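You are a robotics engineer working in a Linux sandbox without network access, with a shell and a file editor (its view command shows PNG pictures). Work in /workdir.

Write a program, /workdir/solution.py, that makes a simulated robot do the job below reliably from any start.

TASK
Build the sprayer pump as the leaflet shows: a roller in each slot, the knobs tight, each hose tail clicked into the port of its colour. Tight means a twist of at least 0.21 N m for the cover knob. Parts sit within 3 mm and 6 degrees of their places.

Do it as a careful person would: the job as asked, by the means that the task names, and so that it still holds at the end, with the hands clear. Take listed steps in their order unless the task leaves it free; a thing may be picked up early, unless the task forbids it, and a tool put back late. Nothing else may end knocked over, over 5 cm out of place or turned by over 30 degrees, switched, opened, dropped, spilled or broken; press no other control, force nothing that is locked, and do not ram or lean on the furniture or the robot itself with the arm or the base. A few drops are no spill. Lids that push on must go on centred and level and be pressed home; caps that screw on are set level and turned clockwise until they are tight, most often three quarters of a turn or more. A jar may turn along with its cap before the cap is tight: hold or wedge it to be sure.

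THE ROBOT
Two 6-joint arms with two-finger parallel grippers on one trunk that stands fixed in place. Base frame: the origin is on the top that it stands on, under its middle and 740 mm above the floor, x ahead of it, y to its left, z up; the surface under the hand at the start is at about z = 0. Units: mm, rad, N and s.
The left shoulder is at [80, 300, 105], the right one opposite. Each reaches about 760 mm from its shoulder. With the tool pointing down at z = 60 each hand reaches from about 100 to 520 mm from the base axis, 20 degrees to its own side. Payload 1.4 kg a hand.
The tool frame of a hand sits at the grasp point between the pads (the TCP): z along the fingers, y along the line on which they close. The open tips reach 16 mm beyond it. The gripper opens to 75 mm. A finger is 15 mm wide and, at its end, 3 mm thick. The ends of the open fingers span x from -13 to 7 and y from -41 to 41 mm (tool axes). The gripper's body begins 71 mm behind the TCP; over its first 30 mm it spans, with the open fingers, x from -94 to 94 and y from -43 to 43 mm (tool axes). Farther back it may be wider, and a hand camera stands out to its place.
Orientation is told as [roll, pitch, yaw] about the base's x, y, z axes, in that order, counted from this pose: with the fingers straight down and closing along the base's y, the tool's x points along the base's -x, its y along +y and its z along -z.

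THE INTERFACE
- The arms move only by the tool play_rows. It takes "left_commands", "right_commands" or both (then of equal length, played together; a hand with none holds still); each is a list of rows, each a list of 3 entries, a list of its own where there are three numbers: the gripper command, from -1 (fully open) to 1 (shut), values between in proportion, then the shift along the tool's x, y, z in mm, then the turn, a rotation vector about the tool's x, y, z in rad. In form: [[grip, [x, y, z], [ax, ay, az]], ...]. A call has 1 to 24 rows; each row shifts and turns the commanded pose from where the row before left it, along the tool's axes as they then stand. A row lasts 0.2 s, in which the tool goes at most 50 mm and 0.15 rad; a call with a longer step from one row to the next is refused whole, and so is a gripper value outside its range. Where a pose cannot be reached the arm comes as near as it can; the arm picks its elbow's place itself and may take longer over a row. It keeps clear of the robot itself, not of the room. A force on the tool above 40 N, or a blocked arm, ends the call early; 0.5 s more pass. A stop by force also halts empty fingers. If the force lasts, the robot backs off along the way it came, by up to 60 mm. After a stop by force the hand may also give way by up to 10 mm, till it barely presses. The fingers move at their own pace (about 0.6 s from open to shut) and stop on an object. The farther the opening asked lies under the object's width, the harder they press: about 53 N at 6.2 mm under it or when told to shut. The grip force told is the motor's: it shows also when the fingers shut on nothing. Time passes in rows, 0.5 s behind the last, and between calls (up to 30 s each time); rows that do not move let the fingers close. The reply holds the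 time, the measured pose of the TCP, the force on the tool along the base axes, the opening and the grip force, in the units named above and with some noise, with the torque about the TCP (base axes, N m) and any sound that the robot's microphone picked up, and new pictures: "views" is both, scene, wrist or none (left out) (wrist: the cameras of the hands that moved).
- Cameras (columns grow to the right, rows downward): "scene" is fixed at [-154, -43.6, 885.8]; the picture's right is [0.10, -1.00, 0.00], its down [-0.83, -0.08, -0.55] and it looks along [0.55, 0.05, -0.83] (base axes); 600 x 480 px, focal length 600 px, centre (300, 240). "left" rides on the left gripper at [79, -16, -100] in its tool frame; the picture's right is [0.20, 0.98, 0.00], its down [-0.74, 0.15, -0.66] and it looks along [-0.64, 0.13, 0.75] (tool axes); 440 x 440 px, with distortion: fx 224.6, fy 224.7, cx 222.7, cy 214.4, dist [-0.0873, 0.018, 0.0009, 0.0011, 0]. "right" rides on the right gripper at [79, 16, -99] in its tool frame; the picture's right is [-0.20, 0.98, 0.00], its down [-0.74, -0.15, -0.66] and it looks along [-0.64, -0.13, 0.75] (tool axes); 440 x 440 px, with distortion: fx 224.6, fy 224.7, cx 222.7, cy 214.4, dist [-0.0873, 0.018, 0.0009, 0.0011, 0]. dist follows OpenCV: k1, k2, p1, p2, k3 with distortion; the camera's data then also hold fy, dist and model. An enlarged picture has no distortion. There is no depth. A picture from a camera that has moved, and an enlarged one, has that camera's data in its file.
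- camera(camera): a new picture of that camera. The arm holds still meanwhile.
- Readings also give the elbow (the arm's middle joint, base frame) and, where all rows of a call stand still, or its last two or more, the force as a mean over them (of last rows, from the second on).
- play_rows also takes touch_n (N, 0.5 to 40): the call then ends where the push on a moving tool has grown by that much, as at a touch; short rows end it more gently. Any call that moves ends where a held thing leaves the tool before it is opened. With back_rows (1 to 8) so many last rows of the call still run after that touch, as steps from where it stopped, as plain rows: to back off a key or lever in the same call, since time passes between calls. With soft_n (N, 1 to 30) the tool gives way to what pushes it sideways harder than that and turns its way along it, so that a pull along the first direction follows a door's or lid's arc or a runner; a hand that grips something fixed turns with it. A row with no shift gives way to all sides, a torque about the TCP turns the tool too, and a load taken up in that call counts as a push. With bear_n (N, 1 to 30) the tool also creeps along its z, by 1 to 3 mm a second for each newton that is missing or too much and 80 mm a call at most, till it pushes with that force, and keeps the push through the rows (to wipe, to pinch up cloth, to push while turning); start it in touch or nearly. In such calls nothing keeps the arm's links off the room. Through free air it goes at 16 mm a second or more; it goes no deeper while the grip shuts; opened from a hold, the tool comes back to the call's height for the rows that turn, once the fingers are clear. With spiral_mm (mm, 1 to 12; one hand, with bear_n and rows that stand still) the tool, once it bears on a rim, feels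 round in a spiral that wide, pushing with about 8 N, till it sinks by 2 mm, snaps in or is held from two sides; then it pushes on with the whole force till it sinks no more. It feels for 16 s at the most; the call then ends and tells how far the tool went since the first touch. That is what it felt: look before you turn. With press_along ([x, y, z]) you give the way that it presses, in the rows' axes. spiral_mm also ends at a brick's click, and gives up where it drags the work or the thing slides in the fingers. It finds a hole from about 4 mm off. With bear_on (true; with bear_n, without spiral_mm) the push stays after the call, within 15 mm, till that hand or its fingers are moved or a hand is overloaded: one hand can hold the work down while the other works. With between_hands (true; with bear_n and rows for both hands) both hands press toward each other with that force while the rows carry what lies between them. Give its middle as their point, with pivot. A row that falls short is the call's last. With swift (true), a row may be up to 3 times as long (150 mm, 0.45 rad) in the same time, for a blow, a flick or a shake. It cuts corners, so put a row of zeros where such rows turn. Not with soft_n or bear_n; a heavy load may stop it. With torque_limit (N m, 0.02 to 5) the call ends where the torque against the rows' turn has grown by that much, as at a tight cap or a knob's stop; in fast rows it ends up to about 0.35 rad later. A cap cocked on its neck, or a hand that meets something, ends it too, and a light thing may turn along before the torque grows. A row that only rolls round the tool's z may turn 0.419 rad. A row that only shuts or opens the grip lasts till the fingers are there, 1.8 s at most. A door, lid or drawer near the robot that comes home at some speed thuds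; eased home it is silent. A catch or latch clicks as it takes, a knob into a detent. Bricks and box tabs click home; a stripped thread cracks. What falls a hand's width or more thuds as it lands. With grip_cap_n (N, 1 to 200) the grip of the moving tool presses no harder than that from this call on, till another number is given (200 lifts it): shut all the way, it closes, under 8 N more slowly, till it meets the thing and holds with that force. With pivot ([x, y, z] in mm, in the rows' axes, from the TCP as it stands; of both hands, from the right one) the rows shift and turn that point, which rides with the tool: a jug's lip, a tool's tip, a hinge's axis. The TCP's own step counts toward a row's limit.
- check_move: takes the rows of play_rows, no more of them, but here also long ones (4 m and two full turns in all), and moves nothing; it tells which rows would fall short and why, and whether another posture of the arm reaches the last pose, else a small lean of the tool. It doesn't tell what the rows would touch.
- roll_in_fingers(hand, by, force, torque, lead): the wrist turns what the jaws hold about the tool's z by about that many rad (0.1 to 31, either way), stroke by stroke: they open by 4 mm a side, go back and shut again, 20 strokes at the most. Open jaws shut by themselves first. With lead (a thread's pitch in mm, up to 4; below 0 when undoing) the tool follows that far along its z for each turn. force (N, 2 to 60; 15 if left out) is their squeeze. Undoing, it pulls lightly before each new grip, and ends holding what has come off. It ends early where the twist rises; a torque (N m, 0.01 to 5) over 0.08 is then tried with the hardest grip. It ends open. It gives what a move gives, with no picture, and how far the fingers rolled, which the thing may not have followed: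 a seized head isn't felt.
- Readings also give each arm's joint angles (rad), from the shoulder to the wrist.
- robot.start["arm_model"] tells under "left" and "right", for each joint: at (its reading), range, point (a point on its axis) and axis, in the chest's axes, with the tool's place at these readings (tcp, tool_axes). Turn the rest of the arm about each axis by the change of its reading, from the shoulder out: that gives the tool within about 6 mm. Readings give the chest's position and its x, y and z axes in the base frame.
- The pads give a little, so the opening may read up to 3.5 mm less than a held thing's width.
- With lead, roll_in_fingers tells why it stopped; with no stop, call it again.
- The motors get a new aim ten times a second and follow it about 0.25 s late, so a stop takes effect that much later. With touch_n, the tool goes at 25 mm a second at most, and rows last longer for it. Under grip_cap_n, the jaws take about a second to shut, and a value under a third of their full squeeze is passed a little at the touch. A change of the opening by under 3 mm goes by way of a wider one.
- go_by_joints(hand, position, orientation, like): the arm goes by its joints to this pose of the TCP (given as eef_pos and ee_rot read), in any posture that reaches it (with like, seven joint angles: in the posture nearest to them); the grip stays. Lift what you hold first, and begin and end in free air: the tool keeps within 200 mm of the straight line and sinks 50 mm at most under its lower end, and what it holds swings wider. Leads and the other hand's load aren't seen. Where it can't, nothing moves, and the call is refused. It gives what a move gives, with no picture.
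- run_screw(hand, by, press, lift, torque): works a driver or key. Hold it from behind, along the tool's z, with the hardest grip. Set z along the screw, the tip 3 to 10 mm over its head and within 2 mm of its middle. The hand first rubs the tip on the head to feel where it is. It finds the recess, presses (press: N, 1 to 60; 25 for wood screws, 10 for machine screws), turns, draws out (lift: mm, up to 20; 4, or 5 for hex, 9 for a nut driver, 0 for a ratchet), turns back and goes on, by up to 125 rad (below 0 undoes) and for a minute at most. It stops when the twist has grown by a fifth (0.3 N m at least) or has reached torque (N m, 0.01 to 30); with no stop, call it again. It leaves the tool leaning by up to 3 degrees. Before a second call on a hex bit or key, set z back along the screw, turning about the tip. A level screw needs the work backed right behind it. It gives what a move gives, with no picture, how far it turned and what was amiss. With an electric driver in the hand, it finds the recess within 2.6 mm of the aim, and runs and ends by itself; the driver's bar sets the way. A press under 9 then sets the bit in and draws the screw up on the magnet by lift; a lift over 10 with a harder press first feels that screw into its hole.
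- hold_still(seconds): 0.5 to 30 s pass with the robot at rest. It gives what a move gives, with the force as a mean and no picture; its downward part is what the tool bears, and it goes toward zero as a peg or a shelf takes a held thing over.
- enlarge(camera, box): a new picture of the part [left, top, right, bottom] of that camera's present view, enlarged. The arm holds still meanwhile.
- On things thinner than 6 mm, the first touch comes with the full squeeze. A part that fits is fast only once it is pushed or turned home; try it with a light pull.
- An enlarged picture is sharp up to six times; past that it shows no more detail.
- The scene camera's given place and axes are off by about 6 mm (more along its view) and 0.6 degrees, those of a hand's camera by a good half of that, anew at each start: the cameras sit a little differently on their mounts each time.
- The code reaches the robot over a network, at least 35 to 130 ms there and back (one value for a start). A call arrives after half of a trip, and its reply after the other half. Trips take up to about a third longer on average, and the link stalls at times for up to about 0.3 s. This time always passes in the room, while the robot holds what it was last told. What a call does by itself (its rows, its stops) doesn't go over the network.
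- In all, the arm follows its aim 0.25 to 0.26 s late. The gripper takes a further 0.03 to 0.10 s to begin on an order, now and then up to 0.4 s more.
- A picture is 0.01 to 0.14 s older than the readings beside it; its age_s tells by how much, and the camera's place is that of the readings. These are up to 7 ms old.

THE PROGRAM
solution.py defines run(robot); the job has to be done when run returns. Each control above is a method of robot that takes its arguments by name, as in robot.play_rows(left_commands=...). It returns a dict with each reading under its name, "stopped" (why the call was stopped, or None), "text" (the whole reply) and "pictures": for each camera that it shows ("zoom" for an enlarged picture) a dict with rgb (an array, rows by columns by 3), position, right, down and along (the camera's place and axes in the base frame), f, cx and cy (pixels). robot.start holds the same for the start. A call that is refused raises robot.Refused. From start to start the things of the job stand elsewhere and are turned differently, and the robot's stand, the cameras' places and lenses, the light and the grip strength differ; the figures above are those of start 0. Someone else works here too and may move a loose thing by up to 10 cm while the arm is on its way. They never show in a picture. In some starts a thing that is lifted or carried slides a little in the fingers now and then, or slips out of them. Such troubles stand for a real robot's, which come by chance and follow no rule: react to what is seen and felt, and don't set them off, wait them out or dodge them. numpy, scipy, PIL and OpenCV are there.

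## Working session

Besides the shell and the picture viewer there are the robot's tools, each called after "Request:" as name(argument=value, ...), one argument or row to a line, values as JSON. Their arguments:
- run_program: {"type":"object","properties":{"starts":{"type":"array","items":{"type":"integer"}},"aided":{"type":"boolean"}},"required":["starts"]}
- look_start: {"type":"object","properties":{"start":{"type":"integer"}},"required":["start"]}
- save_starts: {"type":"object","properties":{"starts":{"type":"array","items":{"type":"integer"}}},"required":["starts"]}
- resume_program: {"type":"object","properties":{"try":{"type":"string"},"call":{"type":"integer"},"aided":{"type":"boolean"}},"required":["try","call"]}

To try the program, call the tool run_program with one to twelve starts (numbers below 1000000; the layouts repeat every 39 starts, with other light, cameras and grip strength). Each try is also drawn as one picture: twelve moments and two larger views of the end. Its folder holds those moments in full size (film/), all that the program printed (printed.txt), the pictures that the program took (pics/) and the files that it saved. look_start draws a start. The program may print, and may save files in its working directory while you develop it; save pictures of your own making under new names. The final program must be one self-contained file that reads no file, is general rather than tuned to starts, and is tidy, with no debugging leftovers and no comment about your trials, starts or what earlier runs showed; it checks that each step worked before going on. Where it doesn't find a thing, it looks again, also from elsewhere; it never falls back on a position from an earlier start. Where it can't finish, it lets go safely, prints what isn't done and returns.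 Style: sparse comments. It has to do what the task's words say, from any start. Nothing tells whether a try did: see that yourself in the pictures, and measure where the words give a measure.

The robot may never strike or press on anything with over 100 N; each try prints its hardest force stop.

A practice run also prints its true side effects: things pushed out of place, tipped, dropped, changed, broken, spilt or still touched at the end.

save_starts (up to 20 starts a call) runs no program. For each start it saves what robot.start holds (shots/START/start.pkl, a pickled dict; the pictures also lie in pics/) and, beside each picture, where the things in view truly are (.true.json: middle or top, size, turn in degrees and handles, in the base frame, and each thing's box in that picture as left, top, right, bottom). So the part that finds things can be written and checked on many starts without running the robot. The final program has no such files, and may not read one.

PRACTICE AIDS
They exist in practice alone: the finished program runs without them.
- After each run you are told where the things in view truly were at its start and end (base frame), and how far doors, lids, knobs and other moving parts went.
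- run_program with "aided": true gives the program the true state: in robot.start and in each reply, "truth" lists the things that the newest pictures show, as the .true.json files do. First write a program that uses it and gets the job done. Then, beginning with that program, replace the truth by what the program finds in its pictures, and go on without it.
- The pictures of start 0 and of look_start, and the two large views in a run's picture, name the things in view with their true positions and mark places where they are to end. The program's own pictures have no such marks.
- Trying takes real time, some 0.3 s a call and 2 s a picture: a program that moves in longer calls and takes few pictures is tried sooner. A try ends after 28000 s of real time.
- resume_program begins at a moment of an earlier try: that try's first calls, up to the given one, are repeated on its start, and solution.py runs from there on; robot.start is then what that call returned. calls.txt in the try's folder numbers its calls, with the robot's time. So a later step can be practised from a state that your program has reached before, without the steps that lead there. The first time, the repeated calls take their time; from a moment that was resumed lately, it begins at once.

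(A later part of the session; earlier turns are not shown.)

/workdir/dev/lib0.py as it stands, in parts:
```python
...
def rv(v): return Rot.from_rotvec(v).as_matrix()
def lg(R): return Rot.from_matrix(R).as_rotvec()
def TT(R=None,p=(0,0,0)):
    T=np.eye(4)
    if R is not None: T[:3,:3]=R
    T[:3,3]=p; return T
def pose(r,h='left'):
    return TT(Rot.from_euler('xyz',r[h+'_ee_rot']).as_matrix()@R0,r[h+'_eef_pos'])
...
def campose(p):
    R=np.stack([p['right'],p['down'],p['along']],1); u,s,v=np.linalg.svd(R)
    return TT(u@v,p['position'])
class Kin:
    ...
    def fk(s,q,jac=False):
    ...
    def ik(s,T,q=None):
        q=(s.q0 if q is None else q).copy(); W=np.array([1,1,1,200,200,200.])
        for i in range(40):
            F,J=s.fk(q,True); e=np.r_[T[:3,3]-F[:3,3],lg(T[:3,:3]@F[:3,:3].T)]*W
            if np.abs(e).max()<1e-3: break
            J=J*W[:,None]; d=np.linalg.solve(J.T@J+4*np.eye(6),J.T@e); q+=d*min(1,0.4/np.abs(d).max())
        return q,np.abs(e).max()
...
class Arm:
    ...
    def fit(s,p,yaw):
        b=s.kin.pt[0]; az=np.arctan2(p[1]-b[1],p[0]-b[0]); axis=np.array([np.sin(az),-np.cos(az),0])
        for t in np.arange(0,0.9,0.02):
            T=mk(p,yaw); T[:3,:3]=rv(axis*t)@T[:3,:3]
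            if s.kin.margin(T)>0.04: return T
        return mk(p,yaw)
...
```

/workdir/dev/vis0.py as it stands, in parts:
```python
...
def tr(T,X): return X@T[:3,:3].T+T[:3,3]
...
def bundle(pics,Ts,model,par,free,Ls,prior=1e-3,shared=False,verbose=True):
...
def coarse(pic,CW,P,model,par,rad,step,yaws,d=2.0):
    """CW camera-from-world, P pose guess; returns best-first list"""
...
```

View /workdir/tmp/a.png

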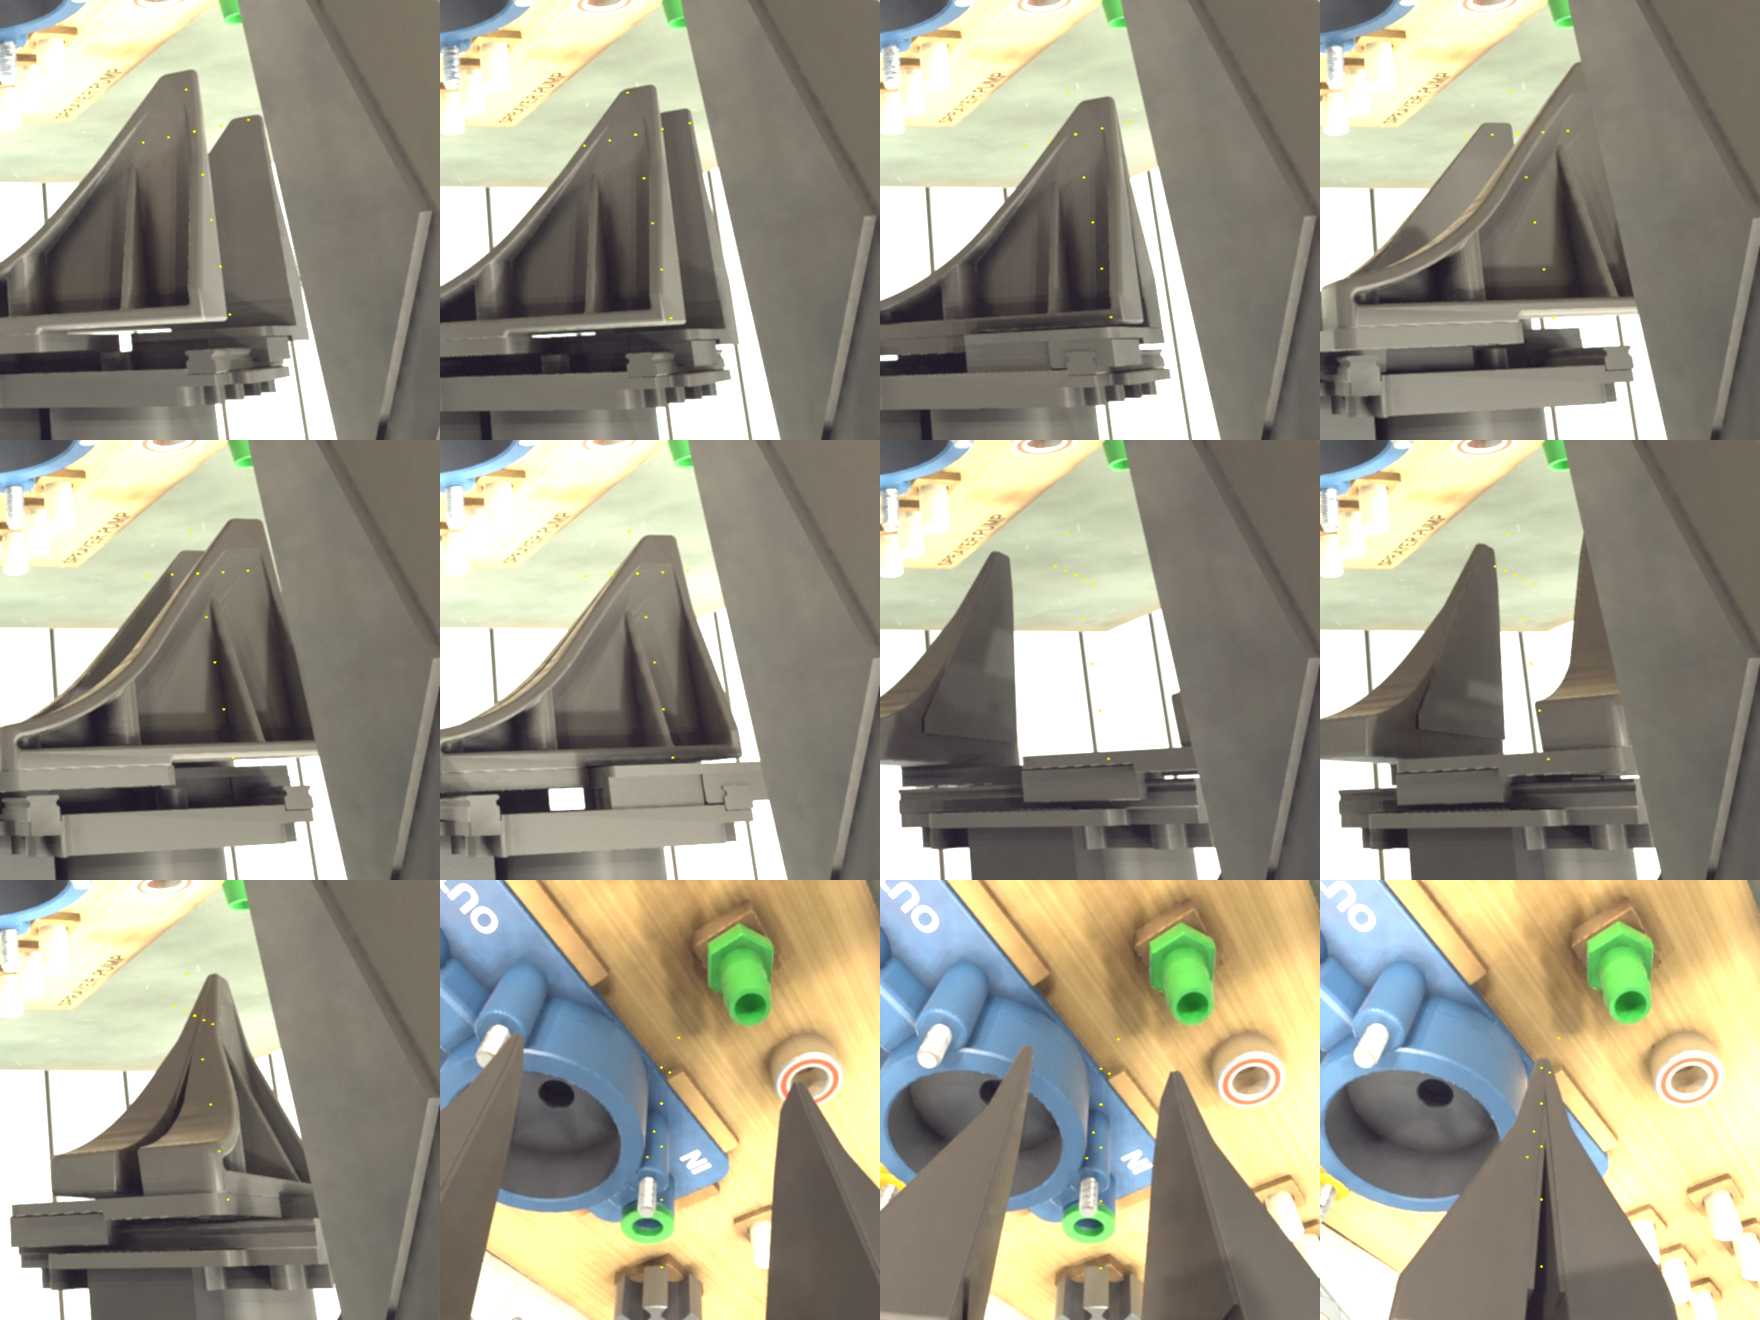

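```bash
cd /workdir; cat > dev/t6.py <<'EOF'
import sys; sys.path.insert(0,'/workdir/dev'); sys.path.insert(0,'/workdir')
from m_pump import *
import glob
np.set_printoptions(suppress=True,precision=2,linewidth=200)
Ts0,par=pickle.load(open('/workdir/tmp/pumpba.pkl','rb'))
for k in par:
    if k in('H','H2','pz','pzi','pzi2','zp','hz'): par[k]=(par[k]-62)*1.01+66
    else: par[k]*=1.01
par.update(sz=84,px=86,s0=55.2,yr=9)
TP0=TT(rv([0,0,np.radians(-135)]),[370,40,0])@TT(None,[0,-6,0])
sets=[]
log=[e for e in pickle.load(open('/workdir/runs/005_start0/log.pkl','rb')) if e['tag']=='pump']
sets.append((0,log,[np.linalg.inv(campose(e['pic']))@coarse(e['pic'],np.linalg.inv(campose(e['pic'])),TP0,model,par,10,2,[0])[0][1] for e in log]))
for r in sorted(glob.glob('runs/006*')): sets.append((int(r[-1]),)+pickle.load(open(r+'/fit.pkl','rb')))
pics=[e['pic'] for s in sets for e in s[1]]; Ts=[T for s in sets for T in s[2]]
Ts,par=bundle(pics,Ts,model,par,[],[8,6,4],prior=1)
Ts,par=bundle(pics,Ts,model,par,[k for k in par if k not in('px','H')],[4,3,2.5],prior=.1)
i=0; out=[]
for s,log,_ in sets: out.append((s,log,Ts[i:i+len(log)])); i+=len(log)
pickle.dump((out,par),open('tmp/pumpba2.pkl','wb'))
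EOF
time python3 dev/t6.py
cat > dev/t7.py <<'EOF'
import sys; sys.path.insert(0,'/workdir/dev'); sys.path.insert(0,'/workdir')
from vis0 import *
np.set_printoptions(suppress=True,precision=2,linewidth=200)
sets,par=pickle.load(open('tmp/pumpba2.pkl','rb'))
for s,log,Ts in sets:
    st=pickle.load(open(f'shots/{s}/start.pkl','rb')); K=Kin(st,'left')
    TC=np.linalg.inv(pose(st))@campose(st['pictures']['left'])
    Ms=[campose(e['pic'])@np.linalg.inv(TC) for e in log]; qs=[K.ik(M,e['q'])[0] for M,e in zip(Ms,log)]
    qm=np.mean(qs,0)
    sg=[np.tanh((K.ik(e['C'],q)[0]-q)/0.003) for e,q in zip(log,qs)]
    TP0=TT(rv([0,0,np.radians(-135)]),[370,40,0])@TT(None,[0,-6,0])
    for mode in ('off','off+scale','off+back','off+gain+back+scale'):
        def res(x,show=False):
            out=[]
            TP=TP0@TT(rv([0,0,x[15]*.01]),x[12:15])
            for q,T,b in zip(qs,Ts,sg):
                T=T.copy(); T[:3,3]*=1+('scale' in mode)*x[28]*.01
                qq=q+x[:6]*.01+('gain' in mode)*x[16:22]*.01*(q-qm)+('back' in mode)*x[22:28]*.01*b
                F=K.fk(qq); Tc=F@TC@TT(rv(x[9:12]*.01),x[6:9])
                D=TP@np.linalg.inv(T)@np.linalg.inv(Tc); p=tr(TP,np.array([0,0,60.]))
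                out.append(np.r_[tr(D,p)-p,np.degrees(lg(D[:3,:3]))])
            if show: return np.array(out)
            return np.r_[(np.array(out)*[3,3,3,6,6,6]).ravel(),x*np.r_[[.1]*6,[.25]*3,[1]*3,[.05]*4,[1]*6,[1]*6,.1]]
        x=least_squares(res,np.zeros(29)).x; r=res(x,1)
        print(s,mode,'rms',r.std(0),'scale',x[28].round(2),'\n    dq',np.degrees(x[:6]*.01),'he',TC[:3,:3]@x[6:9],np.degrees(x[9:12]*.01),'P',x[12:16],*(['gain',x[16:22]] if 'gain' in mode else []),*(['back',np.degrees(x[22:28]*.01)] if 'back' in mode else []))
EOF
python3 dev/t7.py
```

```text
bore:5940/-0.03/0.16 outer:1321/-0.07/0.22 po:2358/0.00/0.20 pi:1556/-0.13/0.24 pi2:1283/-0.05/0.36 end:1224/-0.01/0.17 side:2145/-0.01/0.21 hole:1964/-0.06/0.27 stud:1956/0.13/0.30 studtop:1175/0.06/0.38 post:271/-0.17/0.72
{'H': 66.0, 'H2': 66.44, 'Rb': 37.83, 'Ro': 47.63, 'px': 86.0, 'py': 0.08, 'pz': 56.39, 'pr': 14.9, 'pzi': 57.0, 'pri': 8.47, 'pzi2': 52.02, 'pri2': 8.19, 'L': 109.08, 'W': 49.03, 'zp': 21.95, 'hx': -0.2, 'hy': -4.91, 'hz': 34.73, 'hr': 8.5, 's0': 55.2, 'sx': 47.56, 'sy': -27.38, 'sr': 4.02, 'sz': 84.0, 'srt': 3.77, 'yr': 9.0}
bore:5921/-0.01/0.15 outer:1296/0.00/0.20 po:2353/0.01/0.19 pi:1554/0.01/0.17 pi2:1271/-0.00/0.35 end:1171/-0.00/0.14 side:2108/0.01/0.17 hole:1943/0.02/0.24 stud:1929/0.03/0.24 studtop:1170/-0.01/0.16 post:247/0.04/0.50
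{'H': 66.0, 'H2': 66.41, 'Rb': 37.86, 'Ro': 47.7, 'px': 86.0, 'py': 0.04, 'pz': 56.44, 'pr': 14.88, 'pzi': 56.76, 'pri': 8.44, 'pzi2': 52.06, 'pri2': 8.21, 'L': 109.12, 'W': 49.1, 'zp': 21.95, 'hx': -0.21, 'hy': -4.92, 'hz': 34.55, 'hr': 8.56, 's0': 54.99, 'sx': 47.6, 'sy': -27.42, 'sr': 4.0, 'sz': 84.86, 'srt': 3.18, 'yr': 9.49}
0 off rms [0.73 0.92 0.34 0.11 0.14 0.25] scale 0.0 
    dq [ 0.02 -0.07 -0.44  0.32 -0.61 -0.11] he [ 0.4   0.13 -3.4 ] [0.22 0.16 0.13] P [ 0.03 -0.99  7.34 -0.08]
0 off+scale rms [0.73 0.92 0.34 0.11 0.14 0.25] scale -0.01 
    dq [ 0.02 -0.07 -0.44  0.33 -0.61 -0.11] he [ 0.39  0.13 -3.36] [0.22 0.16 0.13] P [ 0.04 -1.    7.36 -0.08]
0 off+back rms [0.56 0.72 0.31 0.14 0.11 0.17] scale 0.0 
    dq [ 0.03  0.06 -0.69  0.44 -0.74 -0.32] he [ 0.5   0.28 -3.21] [0.26 0.18 0.14] P [-0.09 -0.61  7.39 -0.49] back [-0.17 -0.05 -0.02 -0.04 -0.22 -0.12]
0 off+gain+back+scale rms [0.55 0.66 0.26 0.14 0.1  0.16] scale -0.81 
    dq [ 0.03 -0.48  0.01  0.26 -0.75 -0.38] he [-0.43  0.43 -1.8 ] [0.27 0.18 0.14] P [ 0.06 -2.65  8.29 -0.57] gain [-1.29  0.11 -0.95 -1.    0.52 -0.18] back [-0.17 -0.07 -0.04 -0.04 -0.23 -0.08]
1 off rms [0.47 0.48 0.48 0.12 0.1  0.13] scale 0.0 
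    dq [ 1.32  0.2  -0.64 -2.98 -0.5  -5.96] he [ 1.54 -2.24 -2.21] [-0.18 -0.1   0.11] P [-3.39  4.92  0.97 -2.51]
1 off+scale rms [0.48 0.48 0.47 0.12 0.11 0.13] scale -0.06 
    dq [ 1.32  0.17 -0.67 -2.92 -0.5  -5.96] he [ 1.46 -2.23 -2.02] [-0.18 -0.1   0.11] P [-3.38  4.8   1.24 -2.51]
1 off+back rms [0.45 0.39 0.4  0.11 0.11 0.12] scale 0.0 
    dq [ 1.31  0.17 -0.68 -2.91 -0.53 -6.14] he [ 1.62 -2.15 -3.3 ] [-0.21 -0.1   0.11] P [-3.4   4.55  2.4  -2.72] back [-0.03 -0.06 -0.05 -0.04 -0.07 -0.12]
1 off+gain+back+scale rms [0.37 0.32 0.34 0.1  0.09 0.11] scale -0.56 
    dq [ 1.3  -0.18 -0.25 -3.01 -0.53 -6.12] he [ 0.97 -2.15 -1.74] [-0.17 -0.1   0.11] P [-3.27  3.38  2.56 -2.67] gain [-1.05  0.24 -0.42 -0.55 -0.48 -0.01] back [-0.02 -0.05 -0.05 -0.04 -0.09 -0.14]
2 off rms [0.64 0.83 0.58 0.18 0.11 0.3 ] scale 0.0 
    dq [-0.94  0.28  1.07 -0.04 -2.5   0.37] he [ 4.17 -0.6  -4.1 ] [-0.49 -0.03 -0.02] P [ 2.25 -3.03  1.05  1.24]
2 off+scale rms [0.61 0.85 0.57 0.18 0.11 0.3 ] scale -0.22 
    dq [-0.94  0.2   0.93  0.18 -2.5   0.37] he [ 3.88 -0.55 -3.35] [-0.5  -0.03 -0.03] P [ 2.29 -3.48  1.96  1.23]
2 off+back rms [0.4  0.65 0.47 0.15 0.15 0.23] scale 0.0 
    dq [-0.96  0.25  0.97  0.12 -2.5   0.09] he [ 4.78 -0.51 -6.39] [-0.53 -0.02 -0.02] P [ 2.25 -3.8   4.03  0.88] back [-0.19 -0.05  0.04 -0.08 -0.13 -0.27]
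2 off+gain+back+scale rms [0.31 0.59 0.43 0.13 0.13 0.18] scale -1.04 
    dq [-0.98  0.11  0.3   0.92 -2.5   0.12] he [ 3.55 -0.47 -1.78] [-0.52 -0.03 -0.02] P [ 2.37 -4.8   5.76  0.84] gain [-1.38 -0.17 -0.56 -1.51 -0.23 -0.4 ] back [-0.21 -0.05  0.03 -0.09 -0.16 -0.12]
3 off rms [0.4  0.54 0.69 0.15 0.11 0.16] scale 0.0 
    dq [ 1.94  0.4  -0.26 -3.3   1.74 -2.2 ] he [ 2.97  0.17 -4.17] [0.15 0.26 0.22] P [-4.5   7.78  1.48 -1.54]
3 off+scale rms [0.42 0.52 0.69 0.15 0.11 0.16] scale 0.15 
    dq [ 1.94  0.46 -0.18 -3.43  1.74 -2.21] he [ 3.15  0.13 -4.62] [0.15 0.26 0.22] P [-4.52  8.07  0.87 -1.55]
3 off+back rms [0.29 0.46 0.57 0.15 0.12 0.12] scale 0.0 
    dq [ 1.93  0.34 -0.3  -3.19  1.75 -2.29] he [ 3.04  0.25 -4.62] [0.13 0.26 0.22] P [-4.47  7.36  2.51 -1.64] back [-0.1  -0.08 -0.02 -0.03 -0.05 -0.1 ]
3 off+gain+back+scale rms [0.27 0.41 0.56 0.12 0.11 0.12] scale -0.79 
    dq [ 1.93  0.05  0.27 -3.48  1.75 -2.29] he [ 2.08  0.31 -3.6 ] [0.16 0.25 0.22] P [-4.41  6.54  2.88 -1.68] gain [-1.06 -0.32 -0.84 -0.56 -0.54 -0.17] back [-0.09 -0.07 -0.02 -0.02 -0.06 -0.05]
4 off rms [0.52 0.55 0.52 0.12 0.1  0.21] scale 0.0 
    dq [-0.28  0.12  0.98  1.62  0.6  -1.42] he [ 0.02  0.68 -4.03] [0.04 0.15 0.11] P [  1.72 -11.31   4.31   0.93]
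4 off+scale rms [0.51 0.56 0.52 0.12 0.1  0.21] scale -0.14 
    dq [-0.28  0.07  0.86  1.78  0.6  -1.41] he [-0.16  0.71 -3.49] [0.03 0.15 0.11] P [  1.76 -11.6    4.91   0.93]
4 off+back rms [0.44 0.46 0.44 0.1  0.1  0.14] scale 0.0 
    dq [-0.3   0.12  1.1   1.48  0.59 -1.66] he [ 0.    0.78 -5.61] [0.03 0.17 0.13] P [  1.69 -11.25   5.29   0.63] back [-0.08 -0.07 -0.05 -0.06 -0.04 -0.18]
4 off+gain+back+scale rms [0.34 0.41 0.38 0.09 0.09 0.15] scale -0.74 
    dq [-0.28 -0.03  0.78  1.92  0.59 -1.62] he [-0.79  0.77 -2.82] [0.06 0.16 0.13] P [  1.76 -12.11   6.5    0.64] gain [-1.28  0.12 -0.27 -0.6  -0.53 -0.19] back [-0.05 -0.06 -0.05 -0.06 -0.03 -0.12]
real	1m22.427s
user	1m17.791s
sys	0m1.658s
```

```bash
cd /workdir; ls; ls dev runs tmp shots | head -120; cat dev/lib0.py
```

```text
dev
mont.py
pics
runs
shots
solution.py
start0
tmp
dev:
__pycache__
lib0.py
m_pump.py
t1.py
t2.py
t3.py
t4.py
t5.py
t6.py
t7.py
vis0.py

runs:
002_start0
003_start0
004_start0
005_start0
006_start1
006_start2
006_start3
006_start4
007_start0

shots:
0
1
10
11
12
13
14
15
16
17
18
19
2
3
4
5
6
7
8
9

tmp:
a.png
b.png
pumpba.pkl
pumpba2.pkl
import numpy as np, pickle, time
from scipy.spatial.transform import Rotation as Rot
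R0=np.diag([-1.,1,-1])
def rv(v): return Rot.from_rotvec(v).as_matrix()
def lg(R): return Rot.from_matrix(R).as_rotvec()
def TT(R=None,p=(0,0,0)):
    T=np.eye(4)
    if R is not None: T[:3,:3]=R
    T[:3,3]=p; return T
def pose(r,h='left'):
    return TT(Rot.from_euler('xyz',r[h+'_ee_rot']).as_matrix()@R0,r[h+'_eef_pos'])
def mk(p,yaw=0,pitch=0,roll=0):
    return TT(Rot.from_euler('xyz',[roll,pitch,yaw]).as_matrix()@R0,p)
def campose(p):
    R=np.stack([p['right'],p['down'],p['along']],1); u,s,v=np.linalg.svd(R)
    return TT(u@v,p['position'])
class Kin:
    def __init__(s,start,h):
        m=start['arm_model'][h]; use=[i for i in range(7) if np.linalg.norm(m['axis'][i])>.5]; s.use=use
        s.q0=np.array(m['at'])[use]; s.rng=np.array(m['range'])[use]
        s.pt=np.array(m['point'])[use]+start['chest position']; s.ax=np.array(m['axis'])[use]; s.ax/=np.linalg.norm(s.ax,axis=1)[:,None]
        u,_,v=np.linalg.svd(np.array(m['tool_axes']).T)
        s.T0=TT(u@v,np.array(m['tcp'])+start['chest position'])
    def fk(s,q,jac=False):
        T=np.eye(4); A=[];P=[]
        for i in range(6):
            A.append(T[:3,:3]@s.ax[i]); P.append(T[:3,:3]@s.pt[i]+T[:3,3])
            R=rv(s.ax[i]*(q[i]-s.q0[i])); T=T@TT(R,s.pt[i]-R@s.pt[i])
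        T=T@s.T0
        if jac:
            A=np.array(A); return T,np.vstack([np.cross(A,T[:3,3]-np.array(P)).T,A.T])
        return T
    def ik(s,T,q=None):
        q=(s.q0 if q is None else q).copy(); W=np.array([1,1,1,200,200,200.])
        for i in range(40):
            F,J=s.fk(q,True); e=np.r_[T[:3,3]-F[:3,3],lg(T[:3,:3]@F[:3,:3].T)]*W
            if np.abs(e).max()<1e-3: break
            J=J*W[:,None]; d=np.linalg.solve(J.T@J+4*np.eye(6),J.T@e); q+=d*min(1,0.4/np.abs(d).max())
        return q,np.abs(e).max()
    def margin(s,T):
        q,e=s.ik(T)
        return -1 if e>0.1 else min((q-s.rng[:,0]).min(),(s.rng[:,1]-q).min())
def rows(A,B,g,step=35,ang=0.13,n=None):
    w=lg(A[:3,:3].T@B[:3,:3]); d=B[:3,3]-A[:3,3]
    n=n or int(max(1,np.ceil(np.linalg.norm(d)/step),np.ceil(np.linalg.norm(w)/ang)))
    return [[g,((A[:3,:3]@rv(w*i/n)).T@d/n).tolist(),(w/n).tolist()] for i in range(n)]
class Arm:
    def __init__(s,robot,h):
        s.robot=robot; s.h=h; s.r=robot.start; s.C=pose(s.r,h); s.g=-1; s.kin=Kin(robot.start,h); s.log=[]
        s.raw=robot.start['pictures'][h]; s.TC=np.linalg.inv(s.C)@campose(s.raw)
    @property
    def M(s): return pose(s.r,s.h)
    @property
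    def q(s): return np.array(s.r[s.h+'_joint angles'])[s.kin.use]
    def rep(s,tag):
        M=s.M; r=s.r; h=s.h
        print(tag,'t',r['clock'],'p',M[:3,3],'err',np.round(M[:3,3]-s.C[:3,3],1),np.round(np.degrees(lg(M[:3,:3]@s.C[:3,:3].T)),2),'F',r[h+'_force'],r[h+'_torque'],'w',r[h+'_grip_width'],r[h+'_grip_force'],r['stopped'] or '',extra(r))
    def go(s,T,tag=None,g=None,kw={},**k):
        if g is not None: s.g=g
        m=s.kin.margin(T)
        if m<0.0: print('UNREACHABLE',tag,m)
        R=rows(s.C,T,s.g,**k)
        for i in range(0,len(R),24):
            s.r=s.robot.play_rows(**{s.h+'_commands':R[i:i+24]},**kw)
        s.C=T.copy()
        if tag: s.rep(tag)
        return s.r
    def fit(s,p,yaw):
        b=s.kin.pt[0]; az=np.arctan2(p[1]-b[1],p[0]-b[0]); axis=np.array([np.sin(az),-np.cos(az),0])
        for t in np.arange(0,0.9,0.02):
            T=mk(p,yaw); T[:3,:3]=rv(axis*t)@T[:3,:3]
            if s.kin.margin(T)>0.04: return T
        return mk(p,yaw)
    def zoom(s,p,rad,tag=''):
        c=np.linalg.inv(s.M@s.TC)@np.r_[p,1]; x,y=c[:2]/c[2]; r2=x*x+y*y; k=s.raw['dist']; d=1+k[0]*r2+k[1]*r2*r2
        u=s.raw['f']*x*d+s.raw['cx']; v=s.raw['f']*y*d+s.raw['cy']; w=min(219,s.raw['f']*rad/c[2])
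        u=np.clip(u,w,440-w); v=np.clip(v,w,440-w)
        r=s.robot.enlarge(camera=s.h,box=[int(u-w),int(v-w),int(u-w)+int(2*w),int(v-w)+int(2*w)])
        s.log.append(dict(tag=tag,h=s.h,pic=r['pictures']['zoom'],q=s.q,M=s.M,C=s.C.copy(),r={k:v for k,v in s.r.items() if k not in('pictures','text')}))
    def full(s,tag=''):
        r=s.robot.enlarge(camera=s.h,box=[0,0,440,440])
        s.log.append(dict(tag=tag,h=s.h,pic=r['pictures']['zoom'],q=s.q,M=s.M,C=s.C.copy(),r={k:v for k,v in s.r.items() if k not in('pictures','text')}))

import re
def extra(r):
    return [l for l in r['text'].split('\n') if not re.match(r'(left|right)_(eef_pos|ee_rot|force|mean force|torque|grip_width|grip_force|joint angles|elbow):|chest|clock|(left|right) joints allow',l)]
def travel(s,T,tag=None):
    qa=s.kin.ik(s.C)[0]; qb=s.kin.ik(T)[0]
    d=T[:3,3]-s.C[:3,3]; w=lg(s.C[:3,:3].T@T[:3,:3])
    n=int(max(1,np.ceil(np.linalg.norm(d)/30),np.ceil(np.linalg.norm(w)/0.11)))
    R=[];A=s.C
    for i in range(1,n+1):
        B=TT(s.C[:3,:3]@rv(w*i/n),s.C[:3,3]+d*i/n)
        b=s.kin.pt[0]; az=np.arctan2(B[1,3]-b[1],B[0,3]-b[0]); axis=np.array([np.sin(az),-np.cos(az),0])
        if i<n:
            for k in range(40):
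                if s.kin.margin(B)>0.03: break
                B[:3,:3]=rv(axis*0.02)@B[:3,:3]
        R+=rows(A,B,s.g,45,0.145); A=B
    R+=[[s.g,[0,0,0],[0,0,0]]]
    for i in range(0,len(R),24):
        s.r=s.robot.play_rows(**{s.h+'_commands':R[i:i+24]})
        if extra(s.r): print(extra(s.r))
    s.C=T.copy()
    if tag: s.rep(tag)
Arm.travel=travel
```

```bash
cd /workdir; cat dev/vis0.py; cat dev/m_pump.py; cat dev/t7.py; cat solution.py; cat mont.py
```

```text
import numpy as np, cv2, pickle
from lib0 import *
from scipy.ndimage import map_coordinates
def proj(pic,X):
    return X[...,:2]/X[...,2:3]*pic['f']+[pic['cx'],pic['cy']]
def tr(T,X): return X@T[:3,:3].T+T[:3,3]
def circ(c,r,n=60,a0=0,a1=2*np.pi):
    a=a0+(np.arange(n)+.5)/n*(a1-a0); u=np.stack([np.cos(a),np.sin(a),0*a],1)
    return np.array(c)+r*u, np.stack([-u[:,1],u[:,0],0*a],1)
def draw(im,pic,T,X,col=(0,255,255),s=2):
    for u in (proj(pic,tr(T,X))+HALF+.5)*s-.5:
        if np.all(np.abs(u)<5000): cv2.circle(im,(int(round(u[0]*8)),int(round(u[1]*8))),6,col,-1,cv2.LINE_AA,3)
HALF=-0.5
def big(pic,s=2,gain=1): return cv2.resize(np.clip(pic['rgb'][...,::-1]*float(gain),0,255).astype(np.uint8),None,fx=s,fy=s,interpolation=cv2.INTER_CUBIC)
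from scipy.optimize import least_squares
def prep(pic):
    if 'F' not in pic: pic['F']=cv2.GaussianBlur(pic['rgb'].astype(np.float32),(0,0),0.8)
    return pic['F']
def samp(F,u):
    u=(u+HALF).astype(np.float32)
    return cv2.remap(F,u[...,0],u[...,1],cv2.INTER_LINEAR,borderMode=cv2.BORDER_REPLICATE)
FE=dict(blue=(-1,0,1),red=(1,-1,0),green=(-.5,1,-.5),lum=(.33,.34,.33),yellow=(.5,.5,-1),warm=(1,0,-1))
def find(pic,u,n,W,thr,L):
    """n points to the side where feature W is lower"""
    t=np.arange(-L-3,L+3.01,0.5); P=samp(prep(pic),u[:,None]+n[:,None]*t[None,:,None])
    G=np.linalg.norm(P[:,2:]-P[:,:-2],axis=2)[:,4:-4]
    Lg=np.log(P+8); f=(Lg*W[:,None,:]).sum(2); J=f[:,:-10]-f[:,10:]
    anyw=np.abs(W).sum(1)==0; J[anyw]=G[anyw]/10
    tt=t[5:-5]; pk=(G[:,1:-1]>=G[:,:-2])&(G[:,1:-1]>G[:,2:])&(J[:,1:-1]>thr[:,None])
    S=pk*np.minimum(J[:,1:-1],3*thr[:,None])*np.sqrt(G[:,1:-1])*np.exp(-.5*(tt[1:-1]/(0.7*L))**2)
    k=S.argmax(1)+1; i=np.arange(len(k)); a,b,c=G[i,k-1],G[i,k],G[i,k+1]
    d=tt[k]+0.5*np.clip(0.5*(a-c)/np.minimum(a-2*b+c,-1e-6),-.5,.5)
    h,w=pic['rgb'].shape[:2]
    ok=(S.max(1)>0)&(u[:,0]>3)&(u[:,1]>3)&(u[:,0]<w-3)&(u[:,1]<h-3)
    return d,ok
class E:
    """edge list: X point, O offset pointing to 'outside' """
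    def __init__(s,cam): s.X=[];s.O=[];s.T=[];s.W=[];s.th=[];s.id=[];s.cam=cam;s.names=[]
    def add(s,name,X,Tn,O,fe,thr,keep=None):
        w=np.zeros(3) if fe is None else np.array(FE[fe.lstrip('-')])*(-1 if fe[0]=='-' else 1)
        if name not in s.names: s.names.append(name)
        s.X.append(X);s.T.append(Tn);s.O.append(O);s.W.append(np.tile(w,(len(X),1)));s.th.append(np.full(len(X),thr) if keep is None else np.where(keep,thr,1e9));s.id.append(np.full(len(X),s.names.index(name)))
    def circle(s,name,c,r,fe,thr,n=60,side=None,lim=0.1):
        X,Tn=circ(c,r,n); O=(X-c)/r; v=s.cam[:2]-np.array(c)[:2]; dp=O[:,:2]@v/np.linalg.norm(v)
        s.add(name,X,Tn,O,fe,thr,None if side is None else dp*side>lim)
    def line(s,name,a,b,o,fe,thr,n=20,keep=None):
        a=np.array(a,float);b=np.array(b,float); X=a+(b-a)*((np.arange(n)+.5)/n)[:,None]
        s.add(name,X,np.tile((b-a)/np.linalg.norm(b-a),(n,1)),np.tile(o,(n,1)).astype(float),fe,thr,keep)
    def sides(s,name,c,r,z0,z1,fe,thr,n=8,r1=None):
        v=s.cam[:2]-np.array(c)[:2]; D=np.linalg.norm(v); a=np.arctan2(v[1],v[0]); b=np.arccos(min(1,r/D))
        for sg in (-1,1):
            o=np.array([np.cos(a+sg*b),np.sin(a+sg*b),0]); p=np.r_[c[:2],0]
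            s.line(name,p+o*r+[0,0,z0],p+o*(r1 or r)+[0,0,z1],o,fe,thr,n)
    def done(s):
        for k in ('X','O','T','W','th','id'): setattr(s,k,np.concatenate(getattr(s,k)))
        return s
def match(pic,T,e,L):
    u=proj(pic,tr(T,e.X)); t=proj(pic,tr(T,e.X+.1*e.T))-u; o=proj(pic,tr(T,e.X+.1*e.O))-u
    n=np.stack([t[:,1],-t[:,0]],1); n/=np.linalg.norm(n,axis=1)[:,None]+1e-12; n*=np.sign((n*o).sum(1))[:,None]
    d,ok=find(pic,u,n,e.W,e.th,L)
    return u+n*d[:,None],n,ok
def delta(x): return TT(rv(x[3:6]*0.01),x[:3])
def bundle(pics,Ts,model,par,free,Ls,prior=1e-3,shared=False,verbose=True):
    par=dict(par); Ts=[T.copy() for T in Ts]; N=len(pics)
    for L in Ls:
        cams=[np.linalg.inv(T)[:3,3] for T in Ts]
        ms=[match(p,T,model(par,c),L) for p,T,c in zip(pics,Ts,cams)]
        for it in range(3):
            nf=len(free); H=np.zeros((6*N+nf,)*2); g=np.zeros(6*N+nf); R=[]
            for i,(p,T,c,(m,n,ok)) in enumerate(zip(pics,Ts,cams,ms)):
                e=model(par,c); f=lambda T,X:((proj(p,tr(T,X))-m)*n).sum(1)[ok]
                r=f(T,e.X); J=[(f(T@delta(np.eye(6)[k]*1e-3),e.X)-r)/1e-3 for k in range(6)]
                J+=[(f(T,model({**par,k:par[k]+1e-3},c).X)-r)/1e-3 for k in free]; J=np.array(J).T
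                w=1/(1+(r/max(0.4,L/5))**2)**2; idx=np.r_[6*i:6*i+6,6*N:6*N+nf]
                H[np.ix_(idx,idx)]+=J.T@(J*w[:,None]); g[idx]+=J.T@(w*r); R.append((r,e.id[ok],w))
            dx=-np.linalg.solve(H+prior*np.eye(len(g)),g)
            Ts=[T@delta(dx[6*i:6*i+6]) for i,T in enumerate(Ts)]
            for j,k in enumerate(free): par[k]+=dx[6*N+j]
    if verbose:
        r=np.concatenate([x[0] for x in R]); ids=np.concatenate([x[1] for x in R])
        print(' '.join(f"{nm}:{(ids==k).sum()}/{np.median(r[ids==k]):.2f}/{np.median(np.abs(r[ids==k])):.2f}" for k,nm in enumerate(e.names) if (ids==k).any()))
        print({k:round(float(v),2) for k,v in par.items()})
    return Ts,par
def show(pic,T,model,par,s=1,gain=1):
    e=model(par,np.linalg.inv(T)[:3,3]); m,n,ok=match(pic,T,e,3); im=big(pic,s,gain)
    r=np.abs(((proj(pic,tr(T,e.X))-m)*n).sum(1)); good=ok&(r<1)
    draw(im,pic,T,e.X[good],(0,255,255),s); draw(im,pic,T,e.X[~good&(e.th<1e8)],(255,0,255),s); return im
def coarse(pic,CW,P,model,par,rad,step,yaws,d=2.0):
    """CW camera-from-world, P pose guess; returns best-first list"""
    Lg=np.log(cv2.GaussianBlur(pic['rgb'].astype(np.float32),(0,0),1.2)+8); g=np.arange(-rad,rad+.1,step); G=np.stack(np.meshgrid(g,g,[0.]),-1).reshape(-1,3); out=[]
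    for a in yaws:
        Q=P@TT(rv([0,0,a])); T=CW@Q; e=model(par,np.linalg.inv(T)[:3,3]); k=(e.th<1e8)&(np.abs(e.W).sum(1)>0); k&=np.arange(len(k))%2==0
        sh=(G@CW[:3,:3].T)[:,None].astype(np.float32)
        v=[samp(Lg,proj(pic,tr(T,e.X[k]+s*d*e.O[k]).astype(np.float32)[None]+sh)) for s in(-1,1)]
        S=np.clip(((v[0]-v[1])*e.W[k]).sum(2)/(2*e.th[k]),-.3,1).mean(1); i=S.argmax(); out.append((S[i],TT(None,G[i])@Q))
    return sorted(out,key=lambda x:-x[0])
import sys; sys.path.insert(0,'/workdir/dev'); sys.path.insert(0,'/workdir')
from vis0 import *; from mont import mont
def model(p,cam):
    e=E(cam)
    e.circle('bore',(0,0,p['H']),p['Rb'],'-blue',.2,90)
    e.circle('outer',(0,0,p['H2']),p['Ro'],'blue',.3,60,-1)
    for s,f in ((1,'red'),(-1,'green')):
        e.circle('po',(s*p['px'],p['py'],p['pz']),p['pr'],f,.25,40,-1,-0.0)
        e.circle('pi',(s*p['px'],p['py'],p['pzi']),p['pri'],'-'+f,.25,30,1,0.0)
        e.circle('pi2',(s*p['px'],p['py'],p['pzi2']),p['pri2'],'-'+f,.25,30,-1,0.3)
        e.line('end',(s*p['L'],-30,p['zp']),(s*p['L'],30,p['zp']),(s,0,0),'blue',.3,15)
        for x0,x1 in ((55,92),(-92,-55)):
            e.line('side',(x0,s*p['W'],p['zp']),(x1,s*p['W'],p['zp']),(0,s,0),'blue',.3,10)
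    e.circle('hole',(p['hx'],p['hy'],p['hz']),p['hr'],'-lum',.15,30)
    for x,y in ((0,p['s0']),(p['sx'],p['sy']),(-p['sx'],p['sy'])):
        e.sides('stud',(x,y),p['sr'],72,81,None,.5,5)
        e.circle('studtop',(x,y,p['sz']),p['srt'],None,.5,14,-1,0.2)
    e.sides('post',(0,p['s0']),p['yr'],35,60,'yellow',.2,8)
    return e.done()
if __name__=='__main__':
    log=[e for e in pickle.load(open('/workdir/runs/005_start0/log.pkl','rb')) if e['tag']=='pump']
    TP=TT(rv([0,0,np.radians(-135)]),[370,40,0])@TT(None,[0,-6,0])
    pics=[e['pic'] for e in log]; Ts=[np.linalg.inv(campose(p))@TP for p in pics]
    par=dict(H=62,H2=62,Rb=38.5,Ro=47,px=86,py=0,pz=52,pr=14,pzi=52,pri=8.5,pzi2=52,pri2=8,L=108,W=47,zp=22,hx=0,hy=-4,hz=30,hr=8,s0=55,sx=47.6,sy=-27.5,sr=4,sz=84,srt=3.7,yr=8)
    Ts,par=bundle(pics,Ts,model,par,[],[25,20,15,10],prior=1)
    fr=[k for k in par if k not in('L','H')]
    Ts,par=bundle(pics,Ts,model,par,['Rb','Ro','px','pz','pzi','pzi2','W','zp','hy','hz','hr','s0','sx','sy','pr'],[10,8,8,6,6],prior=1)
    Ts,par=bundle(pics,Ts,model,par,fr,[5,4,4,3,3,2.5],prior=0.1)
    pickle.dump((Ts,par),open('/workdir/tmp/pumpba.pkl','wb'))
    mont([show(p,T,model,par,2) for p,T in zip(pics,Ts)][:8:2],'/workdir/tmp/a.png',2)
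    np.set_printoptions(suppress=True,precision=1,linewidth=200)
    for e,T in zip(log,Ts):
        C=TP@np.linalg.inv(T); D=C@np.linalg.inv(campose(e['pic'])); print(tr(D,e['M'][:3,3])-e['M'][:3,3],np.degrees(lg(D[:3,:3])),e['q']*57.3)
import sys; sys.path.insert(0,'/workdir/dev'); sys.path.insert(0,'/workdir')
from vis0 import *
np.set_printoptions(suppress=True,precision=2,linewidth=200)
sets,par=pickle.load(open('tmp/pumpba2.pkl','rb'))
for s,log,Ts in sets:
    st=pickle.load(open(f'shots/{s}/start.pkl','rb')); K=Kin(st,'left')
    TC=np.linalg.inv(pose(st))@campose(st['pictures']['left'])
    Ms=[campose(e['pic'])@np.linalg.inv(TC) for e in log]; qs=[K.ik(M,e['q'])[0] for M,e in zip(Ms,log)]
    qm=np.mean(qs,0)
    sg=[np.tanh((K.ik(e['C'],q)[0]-q)/0.003) for e,q in zip(log,qs)]
    TP0=TT(rv([0,0,np.radians(-135)]),[370,40,0])@TT(None,[0,-6,0])
    for mode in ('off','off+scale','off+back','off+gain+back+scale'):
        def res(x,show=False):
            out=[]
            TP=TP0@TT(rv([0,0,x[15]*.01]),x[12:15])
            for q,T,b in zip(qs,Ts,sg):
                T=T.copy(); T[:3,3]*=1+('scale' in mode)*x[28]*.01
                qq=q+x[:6]*.01+('gain' in mode)*x[16:22]*.01*(q-qm)+('back' in mode)*x[22:28]*.01*b
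                F=K.fk(qq); Tc=F@TC@TT(rv(x[9:12]*.01),x[6:9])
                D=TP@np.linalg.inv(T)@np.linalg.inv(Tc); p=tr(TP,np.array([0,0,60.]))
                out.append(np.r_[tr(D,p)-p,np.degrees(lg(D[:3,:3]))])
            if show: return np.array(out)
            return np.r_[(np.array(out)*[3,3,3,6,6,6]).ravel(),x*np.r_[[.1]*6,[.25]*3,[1]*3,[.05]*4,[1]*6,[1]*6,.1]]
        x=least_squares(res,np.zeros(29)).x; r=res(x,1)
        print(s,mode,'rms',r.std(0),'scale',x[28].round(2),'\n    dq',np.degrees(x[:6]*.01),'he',TC[:3,:3]@x[6:9],np.degrees(x[9:12]*.01),'P',x[12:16],*(['gain',x[16:22]] if 'gain' in mode else []),*(['back',np.degrees(x[22:28]*.01)] if 'back' in mode else []))
import sys; sys.path.insert(0,'/workdir/dev')
from lib0 import *
def run(robot):
    np.set_printoptions(suppress=True,precision=2,linewidth=200)
    L=Arm(robot,'left'); R=Arm(robot,'right')
    try:
      R.travel(R.fit([250,-250,160],0.3),'R')
      R.travel(mk([250,-130,150],1.2,-0.5),'R')
      for yaw in (0,-0.78,-1.57):
        L.travel(L.fit([290,90,125],yaw),'L')
        for g in (-1,0,1):
          L.go(L.C,g=g,n=4); L.rep('g'); R.zoom(L.M[:3,3]+[0,0,30],75,'R'); R.log[-1]['L']=L.M; R.log[-1]['w']=L.r['left_grip_width']
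          L.zoom(L.M[:3,3],55,'L')
    finally:
      pickle.dump(L.log+R.log,open('log.pkl','wb'))
import sys, cv2, numpy as np
def mont(files, out, cols=2, scale=1.0, label=True):
    ims=[cv2.imread(f) if isinstance(f,str) else f for f in files]
    h=max(i.shape[0] for i in ims); w=max(i.shape[1] for i in ims)
    rows=(len(ims)+cols-1)//cols
    M=np.zeros((rows*h,cols*w,3),np.uint8)
    for k,i in enumerate(ims):
        M[(k//cols)*h:(k//cols)*h+i.shape[0],(k%cols)*w:(k%cols)*w+i.shape[1]]=i
        if label and isinstance(files[k],str):
            cv2.putText(M,'/'.join(files[k].split('/')[-3:]).replace('pics/','').replace('.png',''),((k%cols)*w+3,(k//cols)*h+16),0,0.5,(0,255,255),1)
    if scale!=1: M=cv2.resize(M,None,fx=scale,fy=scale,interpolation=cv2.INTER_AREA if scale<1 else cv2.INTER_CUBIC)
    cv2.imwrite(out,M)
if __name__=='__main__':
    mont(sys.argv[4:],sys.argv[1],int(sys.argv[2]),float(sys.argv[3]))
```

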